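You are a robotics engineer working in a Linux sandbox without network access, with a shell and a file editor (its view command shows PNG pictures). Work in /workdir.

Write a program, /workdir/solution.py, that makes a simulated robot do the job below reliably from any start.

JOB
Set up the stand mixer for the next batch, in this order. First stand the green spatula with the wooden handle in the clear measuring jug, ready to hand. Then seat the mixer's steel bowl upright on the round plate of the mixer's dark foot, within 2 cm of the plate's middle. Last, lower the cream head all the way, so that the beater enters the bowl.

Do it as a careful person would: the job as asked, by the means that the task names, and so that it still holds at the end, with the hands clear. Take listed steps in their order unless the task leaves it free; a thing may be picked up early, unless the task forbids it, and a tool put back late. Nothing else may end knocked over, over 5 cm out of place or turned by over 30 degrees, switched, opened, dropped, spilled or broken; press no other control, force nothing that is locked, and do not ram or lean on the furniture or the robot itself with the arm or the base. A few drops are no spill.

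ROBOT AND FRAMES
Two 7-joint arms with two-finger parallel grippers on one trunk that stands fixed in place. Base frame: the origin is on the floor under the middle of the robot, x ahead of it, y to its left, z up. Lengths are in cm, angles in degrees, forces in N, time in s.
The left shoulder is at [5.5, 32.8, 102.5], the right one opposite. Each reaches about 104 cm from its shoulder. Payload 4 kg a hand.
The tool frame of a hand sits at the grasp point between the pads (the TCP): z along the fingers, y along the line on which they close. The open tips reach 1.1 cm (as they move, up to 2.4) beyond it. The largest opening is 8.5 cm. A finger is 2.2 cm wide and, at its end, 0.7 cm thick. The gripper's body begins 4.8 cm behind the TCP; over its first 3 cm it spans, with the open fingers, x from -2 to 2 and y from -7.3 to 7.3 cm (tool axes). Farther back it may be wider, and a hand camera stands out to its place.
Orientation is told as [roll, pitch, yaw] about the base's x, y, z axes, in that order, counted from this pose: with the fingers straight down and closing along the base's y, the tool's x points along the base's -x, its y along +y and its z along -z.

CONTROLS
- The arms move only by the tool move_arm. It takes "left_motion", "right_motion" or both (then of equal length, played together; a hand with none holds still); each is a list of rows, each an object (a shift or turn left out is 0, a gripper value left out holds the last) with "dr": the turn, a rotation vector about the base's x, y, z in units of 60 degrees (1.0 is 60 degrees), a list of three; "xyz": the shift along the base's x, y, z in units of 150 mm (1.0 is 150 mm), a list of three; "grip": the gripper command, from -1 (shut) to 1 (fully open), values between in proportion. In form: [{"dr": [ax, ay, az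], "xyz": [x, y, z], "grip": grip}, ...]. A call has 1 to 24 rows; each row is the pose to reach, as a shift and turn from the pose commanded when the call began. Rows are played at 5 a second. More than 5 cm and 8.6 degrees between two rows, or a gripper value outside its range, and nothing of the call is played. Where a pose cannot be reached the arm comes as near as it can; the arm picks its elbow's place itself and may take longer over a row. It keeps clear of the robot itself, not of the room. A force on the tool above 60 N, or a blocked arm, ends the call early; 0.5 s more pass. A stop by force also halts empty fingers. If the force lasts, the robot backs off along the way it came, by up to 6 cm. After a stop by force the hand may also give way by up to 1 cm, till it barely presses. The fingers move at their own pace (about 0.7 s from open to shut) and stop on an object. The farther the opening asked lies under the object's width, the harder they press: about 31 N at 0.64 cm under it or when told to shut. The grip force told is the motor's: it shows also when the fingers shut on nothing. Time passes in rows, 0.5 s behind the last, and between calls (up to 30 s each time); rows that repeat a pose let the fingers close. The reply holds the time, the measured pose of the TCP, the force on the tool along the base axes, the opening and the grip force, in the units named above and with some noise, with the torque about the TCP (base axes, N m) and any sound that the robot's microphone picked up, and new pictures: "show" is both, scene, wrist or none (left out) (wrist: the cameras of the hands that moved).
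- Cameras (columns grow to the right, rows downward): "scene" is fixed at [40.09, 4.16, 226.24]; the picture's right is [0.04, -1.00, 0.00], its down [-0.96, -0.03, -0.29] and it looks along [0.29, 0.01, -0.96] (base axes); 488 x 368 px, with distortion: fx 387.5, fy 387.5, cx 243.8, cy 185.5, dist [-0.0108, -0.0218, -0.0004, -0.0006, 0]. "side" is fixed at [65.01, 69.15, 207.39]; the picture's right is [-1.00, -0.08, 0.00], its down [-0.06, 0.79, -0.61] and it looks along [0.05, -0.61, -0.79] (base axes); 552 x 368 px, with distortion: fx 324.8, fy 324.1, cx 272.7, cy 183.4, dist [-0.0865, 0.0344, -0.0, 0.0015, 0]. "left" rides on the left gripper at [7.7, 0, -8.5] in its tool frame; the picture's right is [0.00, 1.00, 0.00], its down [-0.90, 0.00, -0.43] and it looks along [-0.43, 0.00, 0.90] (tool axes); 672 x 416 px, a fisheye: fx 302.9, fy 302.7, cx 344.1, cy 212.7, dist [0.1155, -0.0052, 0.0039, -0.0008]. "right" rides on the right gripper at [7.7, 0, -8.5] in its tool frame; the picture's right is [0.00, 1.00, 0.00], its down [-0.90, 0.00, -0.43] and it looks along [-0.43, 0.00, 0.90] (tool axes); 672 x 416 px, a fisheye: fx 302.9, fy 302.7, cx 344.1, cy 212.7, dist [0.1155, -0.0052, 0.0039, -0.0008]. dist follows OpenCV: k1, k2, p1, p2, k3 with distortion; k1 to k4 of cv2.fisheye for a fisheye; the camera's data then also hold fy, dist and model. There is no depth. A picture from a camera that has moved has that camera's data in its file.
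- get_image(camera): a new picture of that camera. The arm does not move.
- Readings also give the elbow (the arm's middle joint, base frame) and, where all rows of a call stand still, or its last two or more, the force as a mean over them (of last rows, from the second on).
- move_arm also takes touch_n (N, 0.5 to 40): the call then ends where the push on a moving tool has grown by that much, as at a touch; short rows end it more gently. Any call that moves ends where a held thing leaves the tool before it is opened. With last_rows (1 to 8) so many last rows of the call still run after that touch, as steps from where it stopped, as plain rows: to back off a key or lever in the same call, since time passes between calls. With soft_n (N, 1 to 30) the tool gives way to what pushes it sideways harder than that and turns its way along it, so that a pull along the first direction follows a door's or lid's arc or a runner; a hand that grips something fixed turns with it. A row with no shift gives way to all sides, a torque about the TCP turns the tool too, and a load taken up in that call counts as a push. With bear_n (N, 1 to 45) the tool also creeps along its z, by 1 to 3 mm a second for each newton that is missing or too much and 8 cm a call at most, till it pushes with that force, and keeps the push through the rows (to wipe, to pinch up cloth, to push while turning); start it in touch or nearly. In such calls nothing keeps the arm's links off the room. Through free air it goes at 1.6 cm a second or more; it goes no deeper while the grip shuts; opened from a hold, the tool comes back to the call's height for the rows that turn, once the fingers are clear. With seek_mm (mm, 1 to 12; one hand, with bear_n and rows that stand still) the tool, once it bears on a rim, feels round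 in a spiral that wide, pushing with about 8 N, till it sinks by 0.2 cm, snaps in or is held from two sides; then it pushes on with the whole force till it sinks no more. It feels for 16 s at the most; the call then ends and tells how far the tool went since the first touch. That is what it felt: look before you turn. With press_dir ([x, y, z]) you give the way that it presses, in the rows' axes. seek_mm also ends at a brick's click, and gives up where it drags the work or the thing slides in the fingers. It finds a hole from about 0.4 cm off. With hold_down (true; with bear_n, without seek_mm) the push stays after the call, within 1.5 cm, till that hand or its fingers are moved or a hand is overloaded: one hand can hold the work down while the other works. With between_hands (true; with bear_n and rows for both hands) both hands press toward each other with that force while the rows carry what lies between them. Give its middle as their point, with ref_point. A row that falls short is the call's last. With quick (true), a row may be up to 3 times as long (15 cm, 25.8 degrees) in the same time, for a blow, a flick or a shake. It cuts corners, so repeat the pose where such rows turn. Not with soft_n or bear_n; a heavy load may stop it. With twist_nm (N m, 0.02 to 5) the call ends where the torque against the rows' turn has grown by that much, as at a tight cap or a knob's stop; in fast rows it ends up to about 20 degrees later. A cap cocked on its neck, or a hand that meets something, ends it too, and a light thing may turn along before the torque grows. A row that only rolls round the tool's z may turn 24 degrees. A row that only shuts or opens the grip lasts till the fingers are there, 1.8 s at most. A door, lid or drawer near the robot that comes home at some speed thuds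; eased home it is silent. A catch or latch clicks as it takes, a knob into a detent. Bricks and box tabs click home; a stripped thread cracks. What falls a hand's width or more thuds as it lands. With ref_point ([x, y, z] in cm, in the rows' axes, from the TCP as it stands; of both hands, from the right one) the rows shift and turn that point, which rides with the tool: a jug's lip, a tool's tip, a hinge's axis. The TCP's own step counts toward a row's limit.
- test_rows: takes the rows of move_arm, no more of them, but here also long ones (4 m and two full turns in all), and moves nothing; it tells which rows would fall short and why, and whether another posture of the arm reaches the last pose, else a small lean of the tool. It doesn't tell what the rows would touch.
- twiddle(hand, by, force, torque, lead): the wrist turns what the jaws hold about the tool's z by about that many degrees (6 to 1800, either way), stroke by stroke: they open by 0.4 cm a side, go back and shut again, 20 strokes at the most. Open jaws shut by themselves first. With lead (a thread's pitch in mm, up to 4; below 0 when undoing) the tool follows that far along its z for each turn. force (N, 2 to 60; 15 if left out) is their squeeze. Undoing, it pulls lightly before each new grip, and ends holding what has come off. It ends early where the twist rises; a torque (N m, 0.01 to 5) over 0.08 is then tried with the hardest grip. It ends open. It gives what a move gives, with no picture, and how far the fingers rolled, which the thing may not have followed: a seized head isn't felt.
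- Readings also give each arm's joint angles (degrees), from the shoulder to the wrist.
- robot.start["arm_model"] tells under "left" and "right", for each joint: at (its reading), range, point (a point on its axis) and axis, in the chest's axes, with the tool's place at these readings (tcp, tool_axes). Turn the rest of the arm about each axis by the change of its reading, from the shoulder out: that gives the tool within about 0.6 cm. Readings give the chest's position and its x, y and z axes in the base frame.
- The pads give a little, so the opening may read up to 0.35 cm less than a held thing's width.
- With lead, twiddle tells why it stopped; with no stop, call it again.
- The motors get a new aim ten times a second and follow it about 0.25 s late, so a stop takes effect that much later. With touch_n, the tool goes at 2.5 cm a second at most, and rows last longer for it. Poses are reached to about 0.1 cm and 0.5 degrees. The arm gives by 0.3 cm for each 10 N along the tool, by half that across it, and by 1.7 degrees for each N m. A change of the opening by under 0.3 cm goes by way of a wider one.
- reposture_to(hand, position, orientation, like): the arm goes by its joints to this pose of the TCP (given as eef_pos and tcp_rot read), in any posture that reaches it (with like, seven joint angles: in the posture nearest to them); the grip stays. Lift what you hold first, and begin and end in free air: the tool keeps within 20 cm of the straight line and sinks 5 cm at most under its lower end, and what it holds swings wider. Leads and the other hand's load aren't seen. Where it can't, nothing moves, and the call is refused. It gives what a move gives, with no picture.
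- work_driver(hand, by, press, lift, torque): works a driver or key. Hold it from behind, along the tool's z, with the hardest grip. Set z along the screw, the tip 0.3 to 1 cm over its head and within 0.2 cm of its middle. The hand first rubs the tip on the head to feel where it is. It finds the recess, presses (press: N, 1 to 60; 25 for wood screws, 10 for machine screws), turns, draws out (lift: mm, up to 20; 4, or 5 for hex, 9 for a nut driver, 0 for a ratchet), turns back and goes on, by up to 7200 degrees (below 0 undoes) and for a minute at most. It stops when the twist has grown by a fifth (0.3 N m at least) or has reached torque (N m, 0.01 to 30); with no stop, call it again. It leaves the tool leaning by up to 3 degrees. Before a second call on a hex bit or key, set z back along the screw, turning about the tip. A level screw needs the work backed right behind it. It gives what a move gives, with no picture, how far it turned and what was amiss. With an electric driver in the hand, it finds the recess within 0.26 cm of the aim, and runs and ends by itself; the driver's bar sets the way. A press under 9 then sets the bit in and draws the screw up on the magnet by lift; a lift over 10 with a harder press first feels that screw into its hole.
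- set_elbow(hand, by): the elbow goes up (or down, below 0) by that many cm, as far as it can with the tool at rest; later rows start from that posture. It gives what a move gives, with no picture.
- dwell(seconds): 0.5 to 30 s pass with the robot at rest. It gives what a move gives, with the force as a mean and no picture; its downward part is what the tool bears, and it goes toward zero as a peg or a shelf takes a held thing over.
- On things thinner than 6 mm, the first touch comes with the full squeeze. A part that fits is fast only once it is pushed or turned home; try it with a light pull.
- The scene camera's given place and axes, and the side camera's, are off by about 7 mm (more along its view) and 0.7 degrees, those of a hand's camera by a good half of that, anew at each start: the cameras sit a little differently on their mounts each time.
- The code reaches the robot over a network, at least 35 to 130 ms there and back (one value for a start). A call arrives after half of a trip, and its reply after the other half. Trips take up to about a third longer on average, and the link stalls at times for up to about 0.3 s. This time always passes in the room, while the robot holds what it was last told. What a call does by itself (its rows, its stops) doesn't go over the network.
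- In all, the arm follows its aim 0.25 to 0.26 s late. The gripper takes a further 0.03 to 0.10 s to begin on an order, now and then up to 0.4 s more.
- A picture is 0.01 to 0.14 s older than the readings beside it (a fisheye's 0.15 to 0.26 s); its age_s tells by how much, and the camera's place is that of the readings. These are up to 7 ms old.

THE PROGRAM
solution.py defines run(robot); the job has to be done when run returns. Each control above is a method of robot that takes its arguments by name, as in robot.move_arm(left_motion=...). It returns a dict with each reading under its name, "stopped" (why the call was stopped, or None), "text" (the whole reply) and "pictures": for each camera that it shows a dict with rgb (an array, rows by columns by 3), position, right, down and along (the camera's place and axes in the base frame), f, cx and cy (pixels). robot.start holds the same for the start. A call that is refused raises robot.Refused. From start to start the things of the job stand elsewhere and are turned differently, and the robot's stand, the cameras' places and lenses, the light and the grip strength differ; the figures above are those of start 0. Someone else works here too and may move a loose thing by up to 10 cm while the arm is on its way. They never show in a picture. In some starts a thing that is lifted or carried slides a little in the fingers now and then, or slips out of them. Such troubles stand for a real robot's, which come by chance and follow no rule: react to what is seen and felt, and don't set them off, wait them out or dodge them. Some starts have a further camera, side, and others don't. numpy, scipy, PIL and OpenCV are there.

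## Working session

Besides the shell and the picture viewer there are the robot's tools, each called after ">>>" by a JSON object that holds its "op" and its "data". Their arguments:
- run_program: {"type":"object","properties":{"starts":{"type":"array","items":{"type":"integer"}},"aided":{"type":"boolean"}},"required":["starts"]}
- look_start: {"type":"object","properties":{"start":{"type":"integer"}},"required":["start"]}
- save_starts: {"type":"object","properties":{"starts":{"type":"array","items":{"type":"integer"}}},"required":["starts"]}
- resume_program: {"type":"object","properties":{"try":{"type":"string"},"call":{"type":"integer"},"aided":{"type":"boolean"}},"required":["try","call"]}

Start 0 reads:
clock: 0.0
left_eef_pos: [37.35, 33.55, 112.94]
left_tcp_rot: [0.0, 0.0, 0.0]
left_ft_force: [-0.4, 0.0, 0.4]
left_torque: [0.0, 0.01, 0.0]
left_opening: 8.53
left_grasp_force: 0.1
left_joint angles: [-106.6, -14.6, -83.4, 89.8, -14.6, 91.9, -157.1]
left_elbow: [8.01, 21.97, 143.01]
right_eef_pos: [37.38, -33.54, 112.97]
right_tcp_rot: [0.0, -0.1, 0.0]
right_ft_force: [-0.2, -1.3, -0.1]
right_torque: [-0.03, -0.02, 0.01]
right_opening: 8.54
right_grasp_force: 0.0
right_joint angles: [-109.7, -22.0, -76.3, 89.9, -21.5, 95.2, -147.6]
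right_elbow: [10.67, -17.27, 141.36]
chest position: [0.01, 0.01, 102.47]
chest axes: [[1.0, 0.0, 0.0], [0.0, 1.0, 0.0], [0.0, 0.0, 1.0]]
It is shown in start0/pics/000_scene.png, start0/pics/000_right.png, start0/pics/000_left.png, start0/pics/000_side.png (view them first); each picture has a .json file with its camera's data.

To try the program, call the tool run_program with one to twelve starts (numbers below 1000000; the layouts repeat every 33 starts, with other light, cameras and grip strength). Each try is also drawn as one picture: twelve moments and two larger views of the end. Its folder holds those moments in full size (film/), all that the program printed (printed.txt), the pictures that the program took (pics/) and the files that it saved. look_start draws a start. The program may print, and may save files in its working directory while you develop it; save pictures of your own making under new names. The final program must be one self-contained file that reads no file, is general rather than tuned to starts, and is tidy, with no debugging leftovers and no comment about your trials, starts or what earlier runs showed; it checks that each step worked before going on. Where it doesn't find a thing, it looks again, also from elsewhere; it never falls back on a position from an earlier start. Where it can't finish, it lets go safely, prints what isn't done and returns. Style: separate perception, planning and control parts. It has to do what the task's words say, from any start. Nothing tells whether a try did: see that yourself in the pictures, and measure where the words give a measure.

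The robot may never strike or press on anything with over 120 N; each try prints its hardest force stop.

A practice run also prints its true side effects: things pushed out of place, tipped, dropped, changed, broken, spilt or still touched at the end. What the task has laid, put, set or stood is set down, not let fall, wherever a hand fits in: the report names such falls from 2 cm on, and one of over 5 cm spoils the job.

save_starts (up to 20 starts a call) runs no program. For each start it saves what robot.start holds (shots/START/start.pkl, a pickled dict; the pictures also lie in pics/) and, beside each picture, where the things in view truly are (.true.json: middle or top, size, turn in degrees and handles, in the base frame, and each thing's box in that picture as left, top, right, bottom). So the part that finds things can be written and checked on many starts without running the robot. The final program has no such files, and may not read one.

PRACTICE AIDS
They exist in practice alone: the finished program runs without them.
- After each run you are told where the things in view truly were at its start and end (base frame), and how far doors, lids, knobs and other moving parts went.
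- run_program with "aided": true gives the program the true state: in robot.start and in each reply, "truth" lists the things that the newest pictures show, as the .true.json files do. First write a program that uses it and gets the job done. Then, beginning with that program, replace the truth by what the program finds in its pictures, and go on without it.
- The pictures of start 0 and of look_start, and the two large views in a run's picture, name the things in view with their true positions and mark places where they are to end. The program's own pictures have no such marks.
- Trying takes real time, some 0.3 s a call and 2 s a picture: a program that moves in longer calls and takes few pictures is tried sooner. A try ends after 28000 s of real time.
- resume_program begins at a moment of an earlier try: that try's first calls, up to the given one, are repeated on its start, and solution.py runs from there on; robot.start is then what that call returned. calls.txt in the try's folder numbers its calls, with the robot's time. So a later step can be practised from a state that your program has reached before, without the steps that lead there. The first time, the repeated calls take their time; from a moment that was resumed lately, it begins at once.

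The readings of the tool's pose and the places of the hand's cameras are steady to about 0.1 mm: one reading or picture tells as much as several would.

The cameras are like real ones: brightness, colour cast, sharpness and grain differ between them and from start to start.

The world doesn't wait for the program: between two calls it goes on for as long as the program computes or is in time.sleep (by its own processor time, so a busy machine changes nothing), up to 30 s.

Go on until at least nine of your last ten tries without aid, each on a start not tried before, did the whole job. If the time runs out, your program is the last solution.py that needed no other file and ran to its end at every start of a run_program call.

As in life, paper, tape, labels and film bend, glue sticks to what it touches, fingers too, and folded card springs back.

```bash
cd /workdir; ls -laR . | head -50; for f in start0/pics/*.json; do echo $f; cat $f; echo; done; nproc; free -g; python -c "import cv2, scipy, numpy; print(cv2.__version__, scipy.__version__, numpy.__version__)"
```

```text
.:
total 16
drwxr-xr-x  4 agent agent 4096 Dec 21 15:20 .
drwxr-xr-x 22 root  root  4096 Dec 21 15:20 ..
drwxr-xr-x  2 agent agent 4096 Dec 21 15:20 pics
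drwxr-xr-x  3 agent agent 4096 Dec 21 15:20 start0

./pics:
total 8
drwxr-xr-x 2 agent agent 4096 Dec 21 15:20 .
drwxr-xr-x 4 agent agent 4096 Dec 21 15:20 ..

./start0:
total 12
drwxr-xr-x 3 agent agent 4096 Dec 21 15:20 .
drwxr-xr-x 4 agent agent 4096 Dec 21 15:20 ..
drwxr-xr-x 2 agent agent 4096 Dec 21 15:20 pics

./start0/pics:
total 1152
drwxr-xr-x 2 agent agent   4096 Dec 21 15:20 .
drwxr-xr-x 3 agent agent   4096 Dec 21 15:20 ..
-rw-r--r-- 1 agent agent    271 Jan  1  1970 000_left.json
-rw-r--r-- 1 agent agent 307165 Jan  1  1970 000_left.png
-rw-r--r-- 1 agent agent    272 Jan  1  1970 000_right.json
-rw-r--r-- 1 agent agent 325744 Jan  1  1970 000_right.png
-rw-r--r-- 1 agent agent    276 Jan  1  1970 000_scene.json
-rw-r--r-- 1 agent agent 239787 Jan  1  1970 000_scene.png
-rw-r--r-- 1 agent agent    272 Jan  1  1970 000_side.json
-rw-r--r-- 1 agent agent 275261 Jan  1  1970 000_side.png
start0/pics/000_left.json
{"position": [29.76, 33.58, 121.4], "right": [0.0007, 1.0, -0.0005], "down": [0.9029, -0.0004, 0.4299], "along": [0.4299, -0.0008, -0.9029], "f": 302.9, "cx": 344.1, "cy": 212.7, "fy": 302.7, "dist": [0.1155, -0.0052, 0.0039, -0.0008], "model": "fisheye", "age_s": 0.224}
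start0/pics/000_right.json
{"position": [29.6, -33.49, 121.52], "right": [0.0003, 1.0, -0.0001], "down": [0.9023, -0.0003, 0.4311], "along": [0.4311, -0.0003, -0.9023], "f": 302.9, "cx": 344.1, "cy": 212.7, "fy": 302.7, "dist": [0.1155, -0.0052, 0.0039, -0.0008], "model": "fisheye", "age_s": 0.176}
start0/pics/000_scene.json
{"position": [40.09, 4.16, 226.24], "right": [0.0351, -0.9994, 0.0], "down": [-0.9557, -0.0336, -0.2924], "along": [0.2923, 0.0103, -0.9563], "f": 387.5, "cx": 243.8, "cy": 185.5, "fy": 387.5, "dist": [-0.0108, -0.0218, -0.0004, -0.0006, 0], "model": "radial", "age_s": 0.106}
start0/pics/000_side.json
{"position": [65.01, 69.15, 207.39], "right": [-0.997, -0.0773, 0.0], "down": [-0.0613, 0.7903, -0.6096], "along": [0.0471, -0.6078, -0.7927], "f": 324.8, "cx": 272.7, "cy": 183.4, "fy": 324.1, "dist": [-0.0865, 0.0344, -0.0, 0.0015, 0], "model": "radial", "age_s": 0.099}
2
               total        used        free      shared  buff/cache   available
Mem:               3           0           3           0           0           3
Swap:              0           0           0
4.12.0 1.16.1 2.3.5
```

View /workdir/start0/pics/000_scene.png

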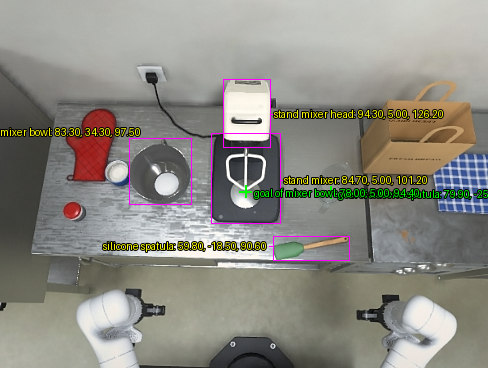

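View /workdir/start0/pics/000_side.png

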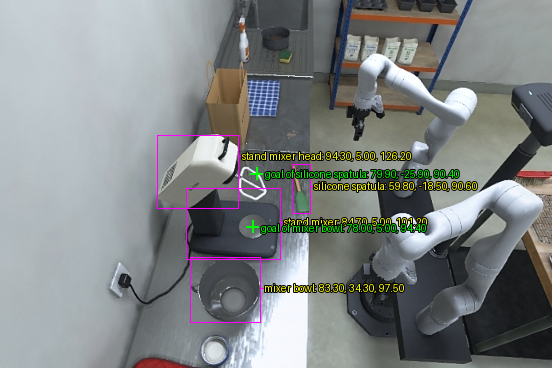

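View /workdir/start0/pics/000_left.png

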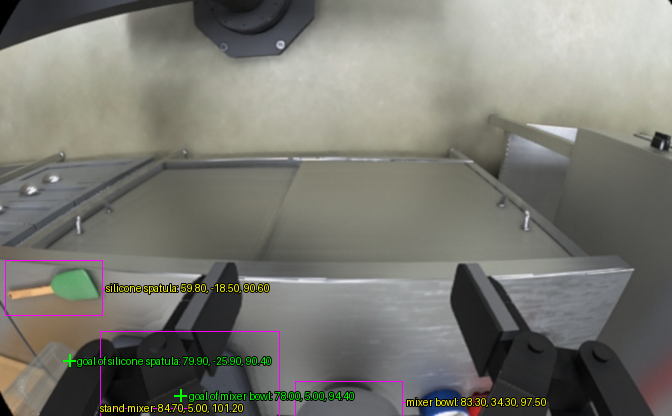

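View /workdir/start0/pics/000_right.png

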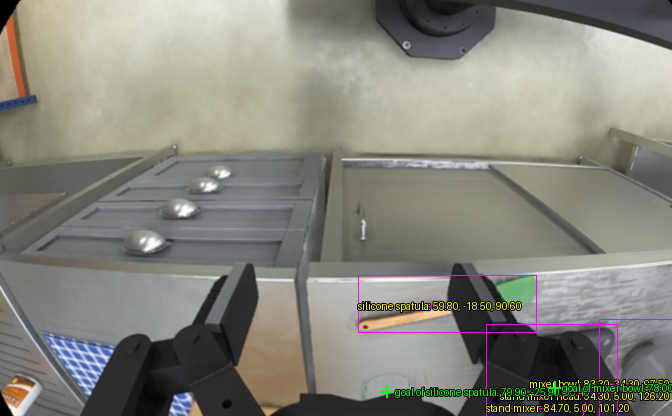

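>>> {"op": "save_starts", "data": {"starts": [0,1,2,3,4,5,6,7,8,9,10,11,12,13,14,15,16,17,18,19]}}

```text
shots/0: start.pkl, pics/000_scene.true.json, pics/000_right.true.json, pics/000_left.true.json, pics/000_side.true.json
shots/1: start.pkl, pics/000_scene.true.json, pics/000_right.true.json, pics/000_left.true.json, pics/000_side.true.json
shots/2: start.pkl, pics/000_scene.true.json, pics/000_right.true.json, pics/000_left.true.json, pics/000_side.true.json
shots/3: start.pkl, pics/000_scene.true.json, pics/000_right.true.json, pics/000_left.true.json, pics/000_side.true.json
shots/4: start.pkl, pics/000_scene.true.json, pics/000_right.true.json, pics/000_left.true.json, pics/000_side.true.json
shots/5: start.pkl, pics/000_scene.true.json, pics/000_right.true.json, pics/000_left.true.json, pics/000_side.true.json
shots/6: start.pkl, pics/000_scene.true.json, pics/000_right.true.json, pics/000_left.true.json, pics/000_side.true.json
shots/7: start.pkl, pics/000_scene.true.json, pics/000_right.true.json, pics/000_left.true.json, pics/000_side.true.json
shots/8: start.pkl, pics/000_scene.true.json, pics/000_right.true.json, pics/000_left.true.json, pics/000_side.true.json
shots/9: start.pkl, pics/000_scene.true.json, pics/000_right.true.json, pics/000_left.true.json, pics/000_side.true.json
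shots/10: start.pkl, pics/000_scene.true.json, pics/000_right.true.json, pics/000_left.true.json, pics/000_side.true.json
shots/11: start.pkl, pics/000_scene.true.json, pics/000_right.true.json, pics/000_left.true.json, pics/000_side.true.json
shots/12: start.pkl, pics/000_scene.true.json, pics/000_right.true.json, pics/000_left.true.json, pics/000_side.true.json
shots/13: start.pkl, pics/000_scene.true.json, pics/000_right.true.json, pics/000_left.true.json, pics/000_side.true.json
shots/14: start.pkl, pics/000_scene.true.json, pics/000_right.true.json, pics/000_left.true.json, pics/000_side.true.json
shots/15: start.pkl, pics/000_scene.true.json, pics/000_right.true.json, pics/000_left.true.json, pics/000_side.true.json
shots/16: start.pkl, pics/000_scene.true.json, pics/000_right.true.json, pics/000_left.true.json, pics/000_side.true.json
shots/17: start.pkl, pics/000_scene.true.json, pics/000_right.true.json, pics/000_left.true.json, pics/000_side.true.json
shots/18: start.pkl, pics/000_scene.true.json, pics/000_right.true.json, pics/000_left.true.json, pics/000_side.true.json
shots/19: start.pkl, pics/000_scene.true.json, pics/000_right.true.json, pics/000_left.true.json, pics/000_side.true.json
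```

```bash
cd /workdir; ls shots/0 shots/0/pics; cat shots/0/pics/000_scene.true.json; echo; cat shots/0/pics/000_left.true.json; echo; cat shots/0/pics/000_side.true.json; python -c "
import pickle
d=pickle.load(open('shots/0/start.pkl','rb'))
for k,v in d.items():
    if k=='pictures':
        for c,p in v.items(): print(c,{a:(b if a!='rgb' else b.shape) for a,b in p.items()})
    else: print(k,':',v)
"
```

```text
shots/0:
pics
start.pkl

shots/0/pics:
000_left.json
000_left.png
000_left.true.json
000_right.json
000_right.png
000_right.true.json
000_scene.json
000_scene.png
000_scene.true.json
000_side.json
000_side.png
000_side.true.json
{"time_s": 0.0, "things": [{"name": "silicone spatula", "centre": [59.8, -18.5, 90.6], "size": [26.6, 5.4, 1.3], "yaw": 102.0, "tilt": 0, "foot_top_z": [90.0, 91.3], "handles": [[60.8, -23.3, 90.7]], "box": [273, 236, 349, 260]}, {"name": "jug", "top": [79.9, -25.9, 90.4], "size": [7.2, 7.2], "yaw": 155.0}, {"name": "mixer bowl", "centre": [83.3, 34.3, 97.5], "size": [23.7, 20.0, 15.0], "yaw": 0.0, "tilt": 0, "foot_top_z": [90.0, 105.0], "handles": [[94.5, 34.3, 100.0]], "box": [129, 138, 191, 204]}, {"name": "stand mixer", "centre": [84.7, 5.0, 101.2], "size": [25.4, 35.0, 22.4], "yaw": -90.0, "tilt": 0, "foot_top_z": [90.0, 112.4], "box": [211, 133, 280, 223]}, {"name": "stand mixer head", "centre": [94.3, 5.0, 126.2], "handles": [[83.1, 5.0, 139.9]], "moves": "turns", "axis": [0.0, 1.0, 0.0], "pivot": [98.2, 5.0, 113.2], "now": 50.0, "shut_open": [0.0, 50.0], "box": [223, 79, 270, 147]}]}
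{"time_s": 0.0, "things": [{"name": "silicone spatula", "centre": [59.8, -18.5, 90.6], "size": [26.6, 5.4, 1.3], "yaw": 102.0, "tilt": 0, "foot_top_z": [90.0, 91.3], "handles": [[60.8, -23.3, 90.7]], "box": [5, 260, 102, 315]}, {"name": "jug", "top": [79.9, -25.9, 90.4], "size": [7.2, 7.2], "yaw": 155.0}, {"name": "mixer bowl", "centre": [83.3, 34.3, 97.5], "size": [23.7, 20.0, 15.0], "yaw": 0.0, "tilt": 0, "foot_top_z": [90.0, 105.0], "handles": [[94.5, 34.3, 100.0]], "box": [295, 381, 402, 425]}, {"name": "stand mixer", "centre": [84.7, 5.0, 101.2], "size": [25.4, 35.0, 22.4], "yaw": -90.0, "tilt": 0, "foot_top_z": [90.0, 112.4], "box": [100, 331, 279, 542]}, {"name": "stand mixer head", "centre": [94.3, 5.0, 126.2], "handles": [[83.1, 5.0, 139.9]], "moves": "turns", "axis": [0.0, 1.0, 0.0], "pivot": [98.2, 5.0, 113.2], "now": 50.0, "shut_open": [0.0, 50.0]}]}
{"time_s": 0.0, "things": [{"name": "silicone spatula", "centre": [59.8, -18.5, 90.6], "size": [26.6, 5.4, 1.3], "yaw": 102.0, "tilt": 0, "foot_top_z": [90.0, 91.3], "handles": [[60.8, -23.3, 90.7]], "box": [292, 164, 310, 213]}, {"name": "jug", "top": [79.9, -25.9, 90.4], "size": [7.2, 7.2], "yaw": 155.0}, {"name": "mixer bowl", "centre": [83.3, 34.3, 97.5], "size": [23.7, 20.0, 15.0], "yaw": 0.0, "tilt": 0, "foot_top_z": [90.0, 105.0], "handles": [[94.5, 34.3, 100.0]], "box": [190, 257, 260, 322]}, {"name": "stand mixer", "centre": [84.7, 5.0, 101.2], "size": [25.4, 35.0, 22.4], "yaw": -90.0, "tilt": 0, "foot_top_z": [90.0, 112.4], "box": [186, 188, 280, 259]}, {"name": "stand mixer head", "centre": [94.3, 5.0, 126.2], "handles": [[83.1, 5.0, 139.9]], "moves": "turns", "axis": [0.0, 1.0, 0.0], "pivot": [98.2, 5.0, 113.2], "now": 50.0, "shut_open": [0.0, 50.0], "box": [157, 135, 238, 208]}]}stopped : None
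text : clock: 0.0
left_eef_pos: [37.35, 33.55, 112.94]
left_tcp_rot: [0.0, 0.0, 0.0]
left_ft_force: [-0.4, 0.0, 0.4]
left_torque: [0.0, 0.01, 0.0]
left_opening: 8.53
left_grasp_force: 0.1
left_joint angles: [-106.6, -14.6, -83.4, 89.8, -14.6, 91.9, -157.1]
left_elbow: [8.01, 21.97, 143.01]
right_eef_pos: [37.38, -33.54, 112.97]
right_tcp_rot: [0.0, -0.1, 0.0]
right_ft_force: [-0.2, -1.3, -0.1]
right_torque: [-0.03, -0.02, 0.01]
right_opening: 8.54
right_grasp_force: 0.0
right_joint angles: [-109.7, -22.0, -76.3, 89.9, -21.5, 95.2, -147.6]
right_elbow: [10.67, -17.27, 141.36]
chest position: [0.01, 0.01, 102.47]
chest axes: [[1.0, 0.0, 0.0], [0.0, 1.0, 0.0], [0.0, 0.0, 1.0]]
clock : 0.0
left_eef_pos : [37.35, 33.55, 112.94]
left_tcp_rot : [0.0, 0.0, 0.0]
left_ft_force : [-0.4, 0.0, 0.4]
left_torque : [0.0, 0.01, 0.0]
left_opening : 8.53
left_grasp_force : 0.1
left_joint angles : [-106.6, -14.6, -83.4, 89.8, -14.6, 91.9, -157.1]
left_elbow : [8.01, 21.97, 143.01]
right_eef_pos : [37.38, -33.54, 112.97]
right_tcp_rot : [0.0, -0.1, 0.0]
right_ft_force : [-0.2, -1.3, -0.1]
right_torque : [-0.03, -0.02, 0.01]
right_opening : 8.54
right_grasp_force : 0.0
right_joint angles : [-109.7, -22.0, -76.3, 89.9, -21.5, 95.2, -147.6]
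right_elbow : [10.67, -17.27, 141.36]
chest position : [0.01, 0.01, 102.47]
chest axes : [[1.0, 0.0, 0.0], [0.0, 1.0, 0.0], [0.0, 0.0, 1.0]]
scene {'position': array([ 40.09,   4.16, 226.24]), 'right': array([ 0.0351, -0.9994,  0.    ]), 'down': array([-0.9557, -0.0336, -0.2924]), 'along': array([ 0.2923,  0.0103, -0.9563]), 'f': 387.5, 'cx': 243.8, 'cy': 185.5, 'fy': 387.5, 'dist': array([-0.0108, -0.0218, -0.0004, -0.0006,  0.    ]), 'model': 'radial', 'age_s': 0.106, 'rgb': (368, 488, 3)}
right {'position': array([ 29.6 , -33.49, 121.52]), 'right': array([ 3.e-04,  1.e+00, -1.e-04]), 'down': array([ 9.023e-01, -3.000e-04,  4.311e-01]), 'along': array([ 4.311e-01, -3.000e-04, -9.023e-01]), 'f': 302.9, 'cx': 344.1, 'cy': 212.7, 'fy': 302.7, 'dist': array([ 0.1155, -0.0052,  0.0039, -0.0008]), 'model': 'fisheye', 'age_s': 0.176, 'rgb': (416, 672, 3)}
left {'position': array([ 29.76,  33.58, 121.4 ]), 'right': array([ 7.e-04,  1.e+00, -5.e-04]), 'down': array([ 9.029e-01, -4.000e-04,  4.299e-01]), 'along': array([ 4.299e-01, -8.000e-04, -9.029e-01]), 'f': 302.9, 'cx': 344.1, 'cy': 212.7, 'fy': 302.7, 'dist': array([ 0.1155, -0.0052,  0.0039, -0.0008]), 'model': 'fisheye', 'age_s': 0.224, 'rgb': (416, 672, 3)}
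side {'position': array([ 65.01,  69.15, 207.39]), 'right': array([-0.997 , -0.0773,  0.    ]), 'down': array([-0.0613,  0.7903, -0.6096]), 'along': array([ 0.0471, -0.6078, -0.7927]), 'f': 324.8, 'cx': 272.7, 'cy': 183.4, 'fy': 324.1, 'dist': array([-0.0865,  0.0344, -0.    ,  0.0015,  0.    ]), 'model': 'radial', 'age_s': 0.099, 'rgb': (368, 552, 3)}
arm_model : {'left': {'at': [-106.59, -14.64, -83.38, 89.8, -14.57, 91.87, -157.07], 'range': [[-175.0, 175.0], [-126.0, 126.0], [-175.0, 175.0], [2.0, 145.0], [-175.0, 175.0], [-117.0, 117.0], [-175.0, 175.0]], 'point': [[6.0, 33.0, -12.84], [5.49, 32.85, 0.0], [6.39, 27.57, 20.36], [8.16, 21.91, 40.55], [27.59, 29.46, 41.07], [37.34, 33.58, 41.41], [37.35, 33.55, 24.67]], 'axis': [[0.0, 0.0, -1.0], [-0.9584, -0.2856, 0.0], [0.0722, -0.2422, 0.9675], [-0.3849, 0.8882, 0.251], [0.9204, 0.3897, 0.0326], [-0.3899, 0.9209, -0.0004], [0.0, -0.0004, -1.0]], 'slides': [False, False, False, False, False, False, False], 'tcp': [37.35, 33.55, 10.46], 'tool_axes': [[-1.0, -0.0002, 0.0], [-0.0002, 1.0, -0.0004], [0.0, -0.0004, -1.0]]}, 'right': {'at': [-109.72, -22.02, -76.3, 89.86, -21.49, 95.15, -147.56], 'range': [[-175.0, 175.0], [-126.0, 126.0], [-175.0, 175.0], [2.0, 145.0], [-175.0, 175.0], [-117.0, 117.0], [-175.0, 175.0]], 'point': [[6.0, -33.0, -12.84], [5.49, -32.82, 0.0], [7.55, -25.18, 19.5], [10.55, -17.27, 38.78], [28.41, -27.9, 40.44], [37.33, -33.54, 41.41], [37.36, -33.52, 24.66]], 'axis': [[0.0, 0.0, 1.0], [0.9414, -0.3374, 0.0], [-0.1265, -0.3529, -0.9271], [0.5269, 0.768, -0.3642], [-0.8408, 0.5336, -0.0911], [0.5358, 0.8444, 0.0006], [-0.0015, 0.0002, 1.0]], 'slides': [False, False, False, False, False, False, False], 'tcp': [37.38, -33.53, 10.46], 'tool_axes': [[-1.0, -0.0007, -0.0015], [-0.0007, 1.0, -0.0002],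 [0.0015, -0.0002, -1.0]]}}
```

>>> {"op": "save_starts", "data": {"starts": [20,21,22]}}

```text
shots/20: start.pkl, pics/000_scene.true.json, pics/000_right.true.json, pics/000_left.true.json, pics/000_side.true.json
shots/21: start.pkl, pics/000_scene.true.json, pics/000_right.true.json, pics/000_left.true.json, pics/000_side.true.json
shots/22: start.pkl, pics/000_scene.true.json, pics/000_right.true.json, pics/000_left.true.json, pics/000_side.true.json
```

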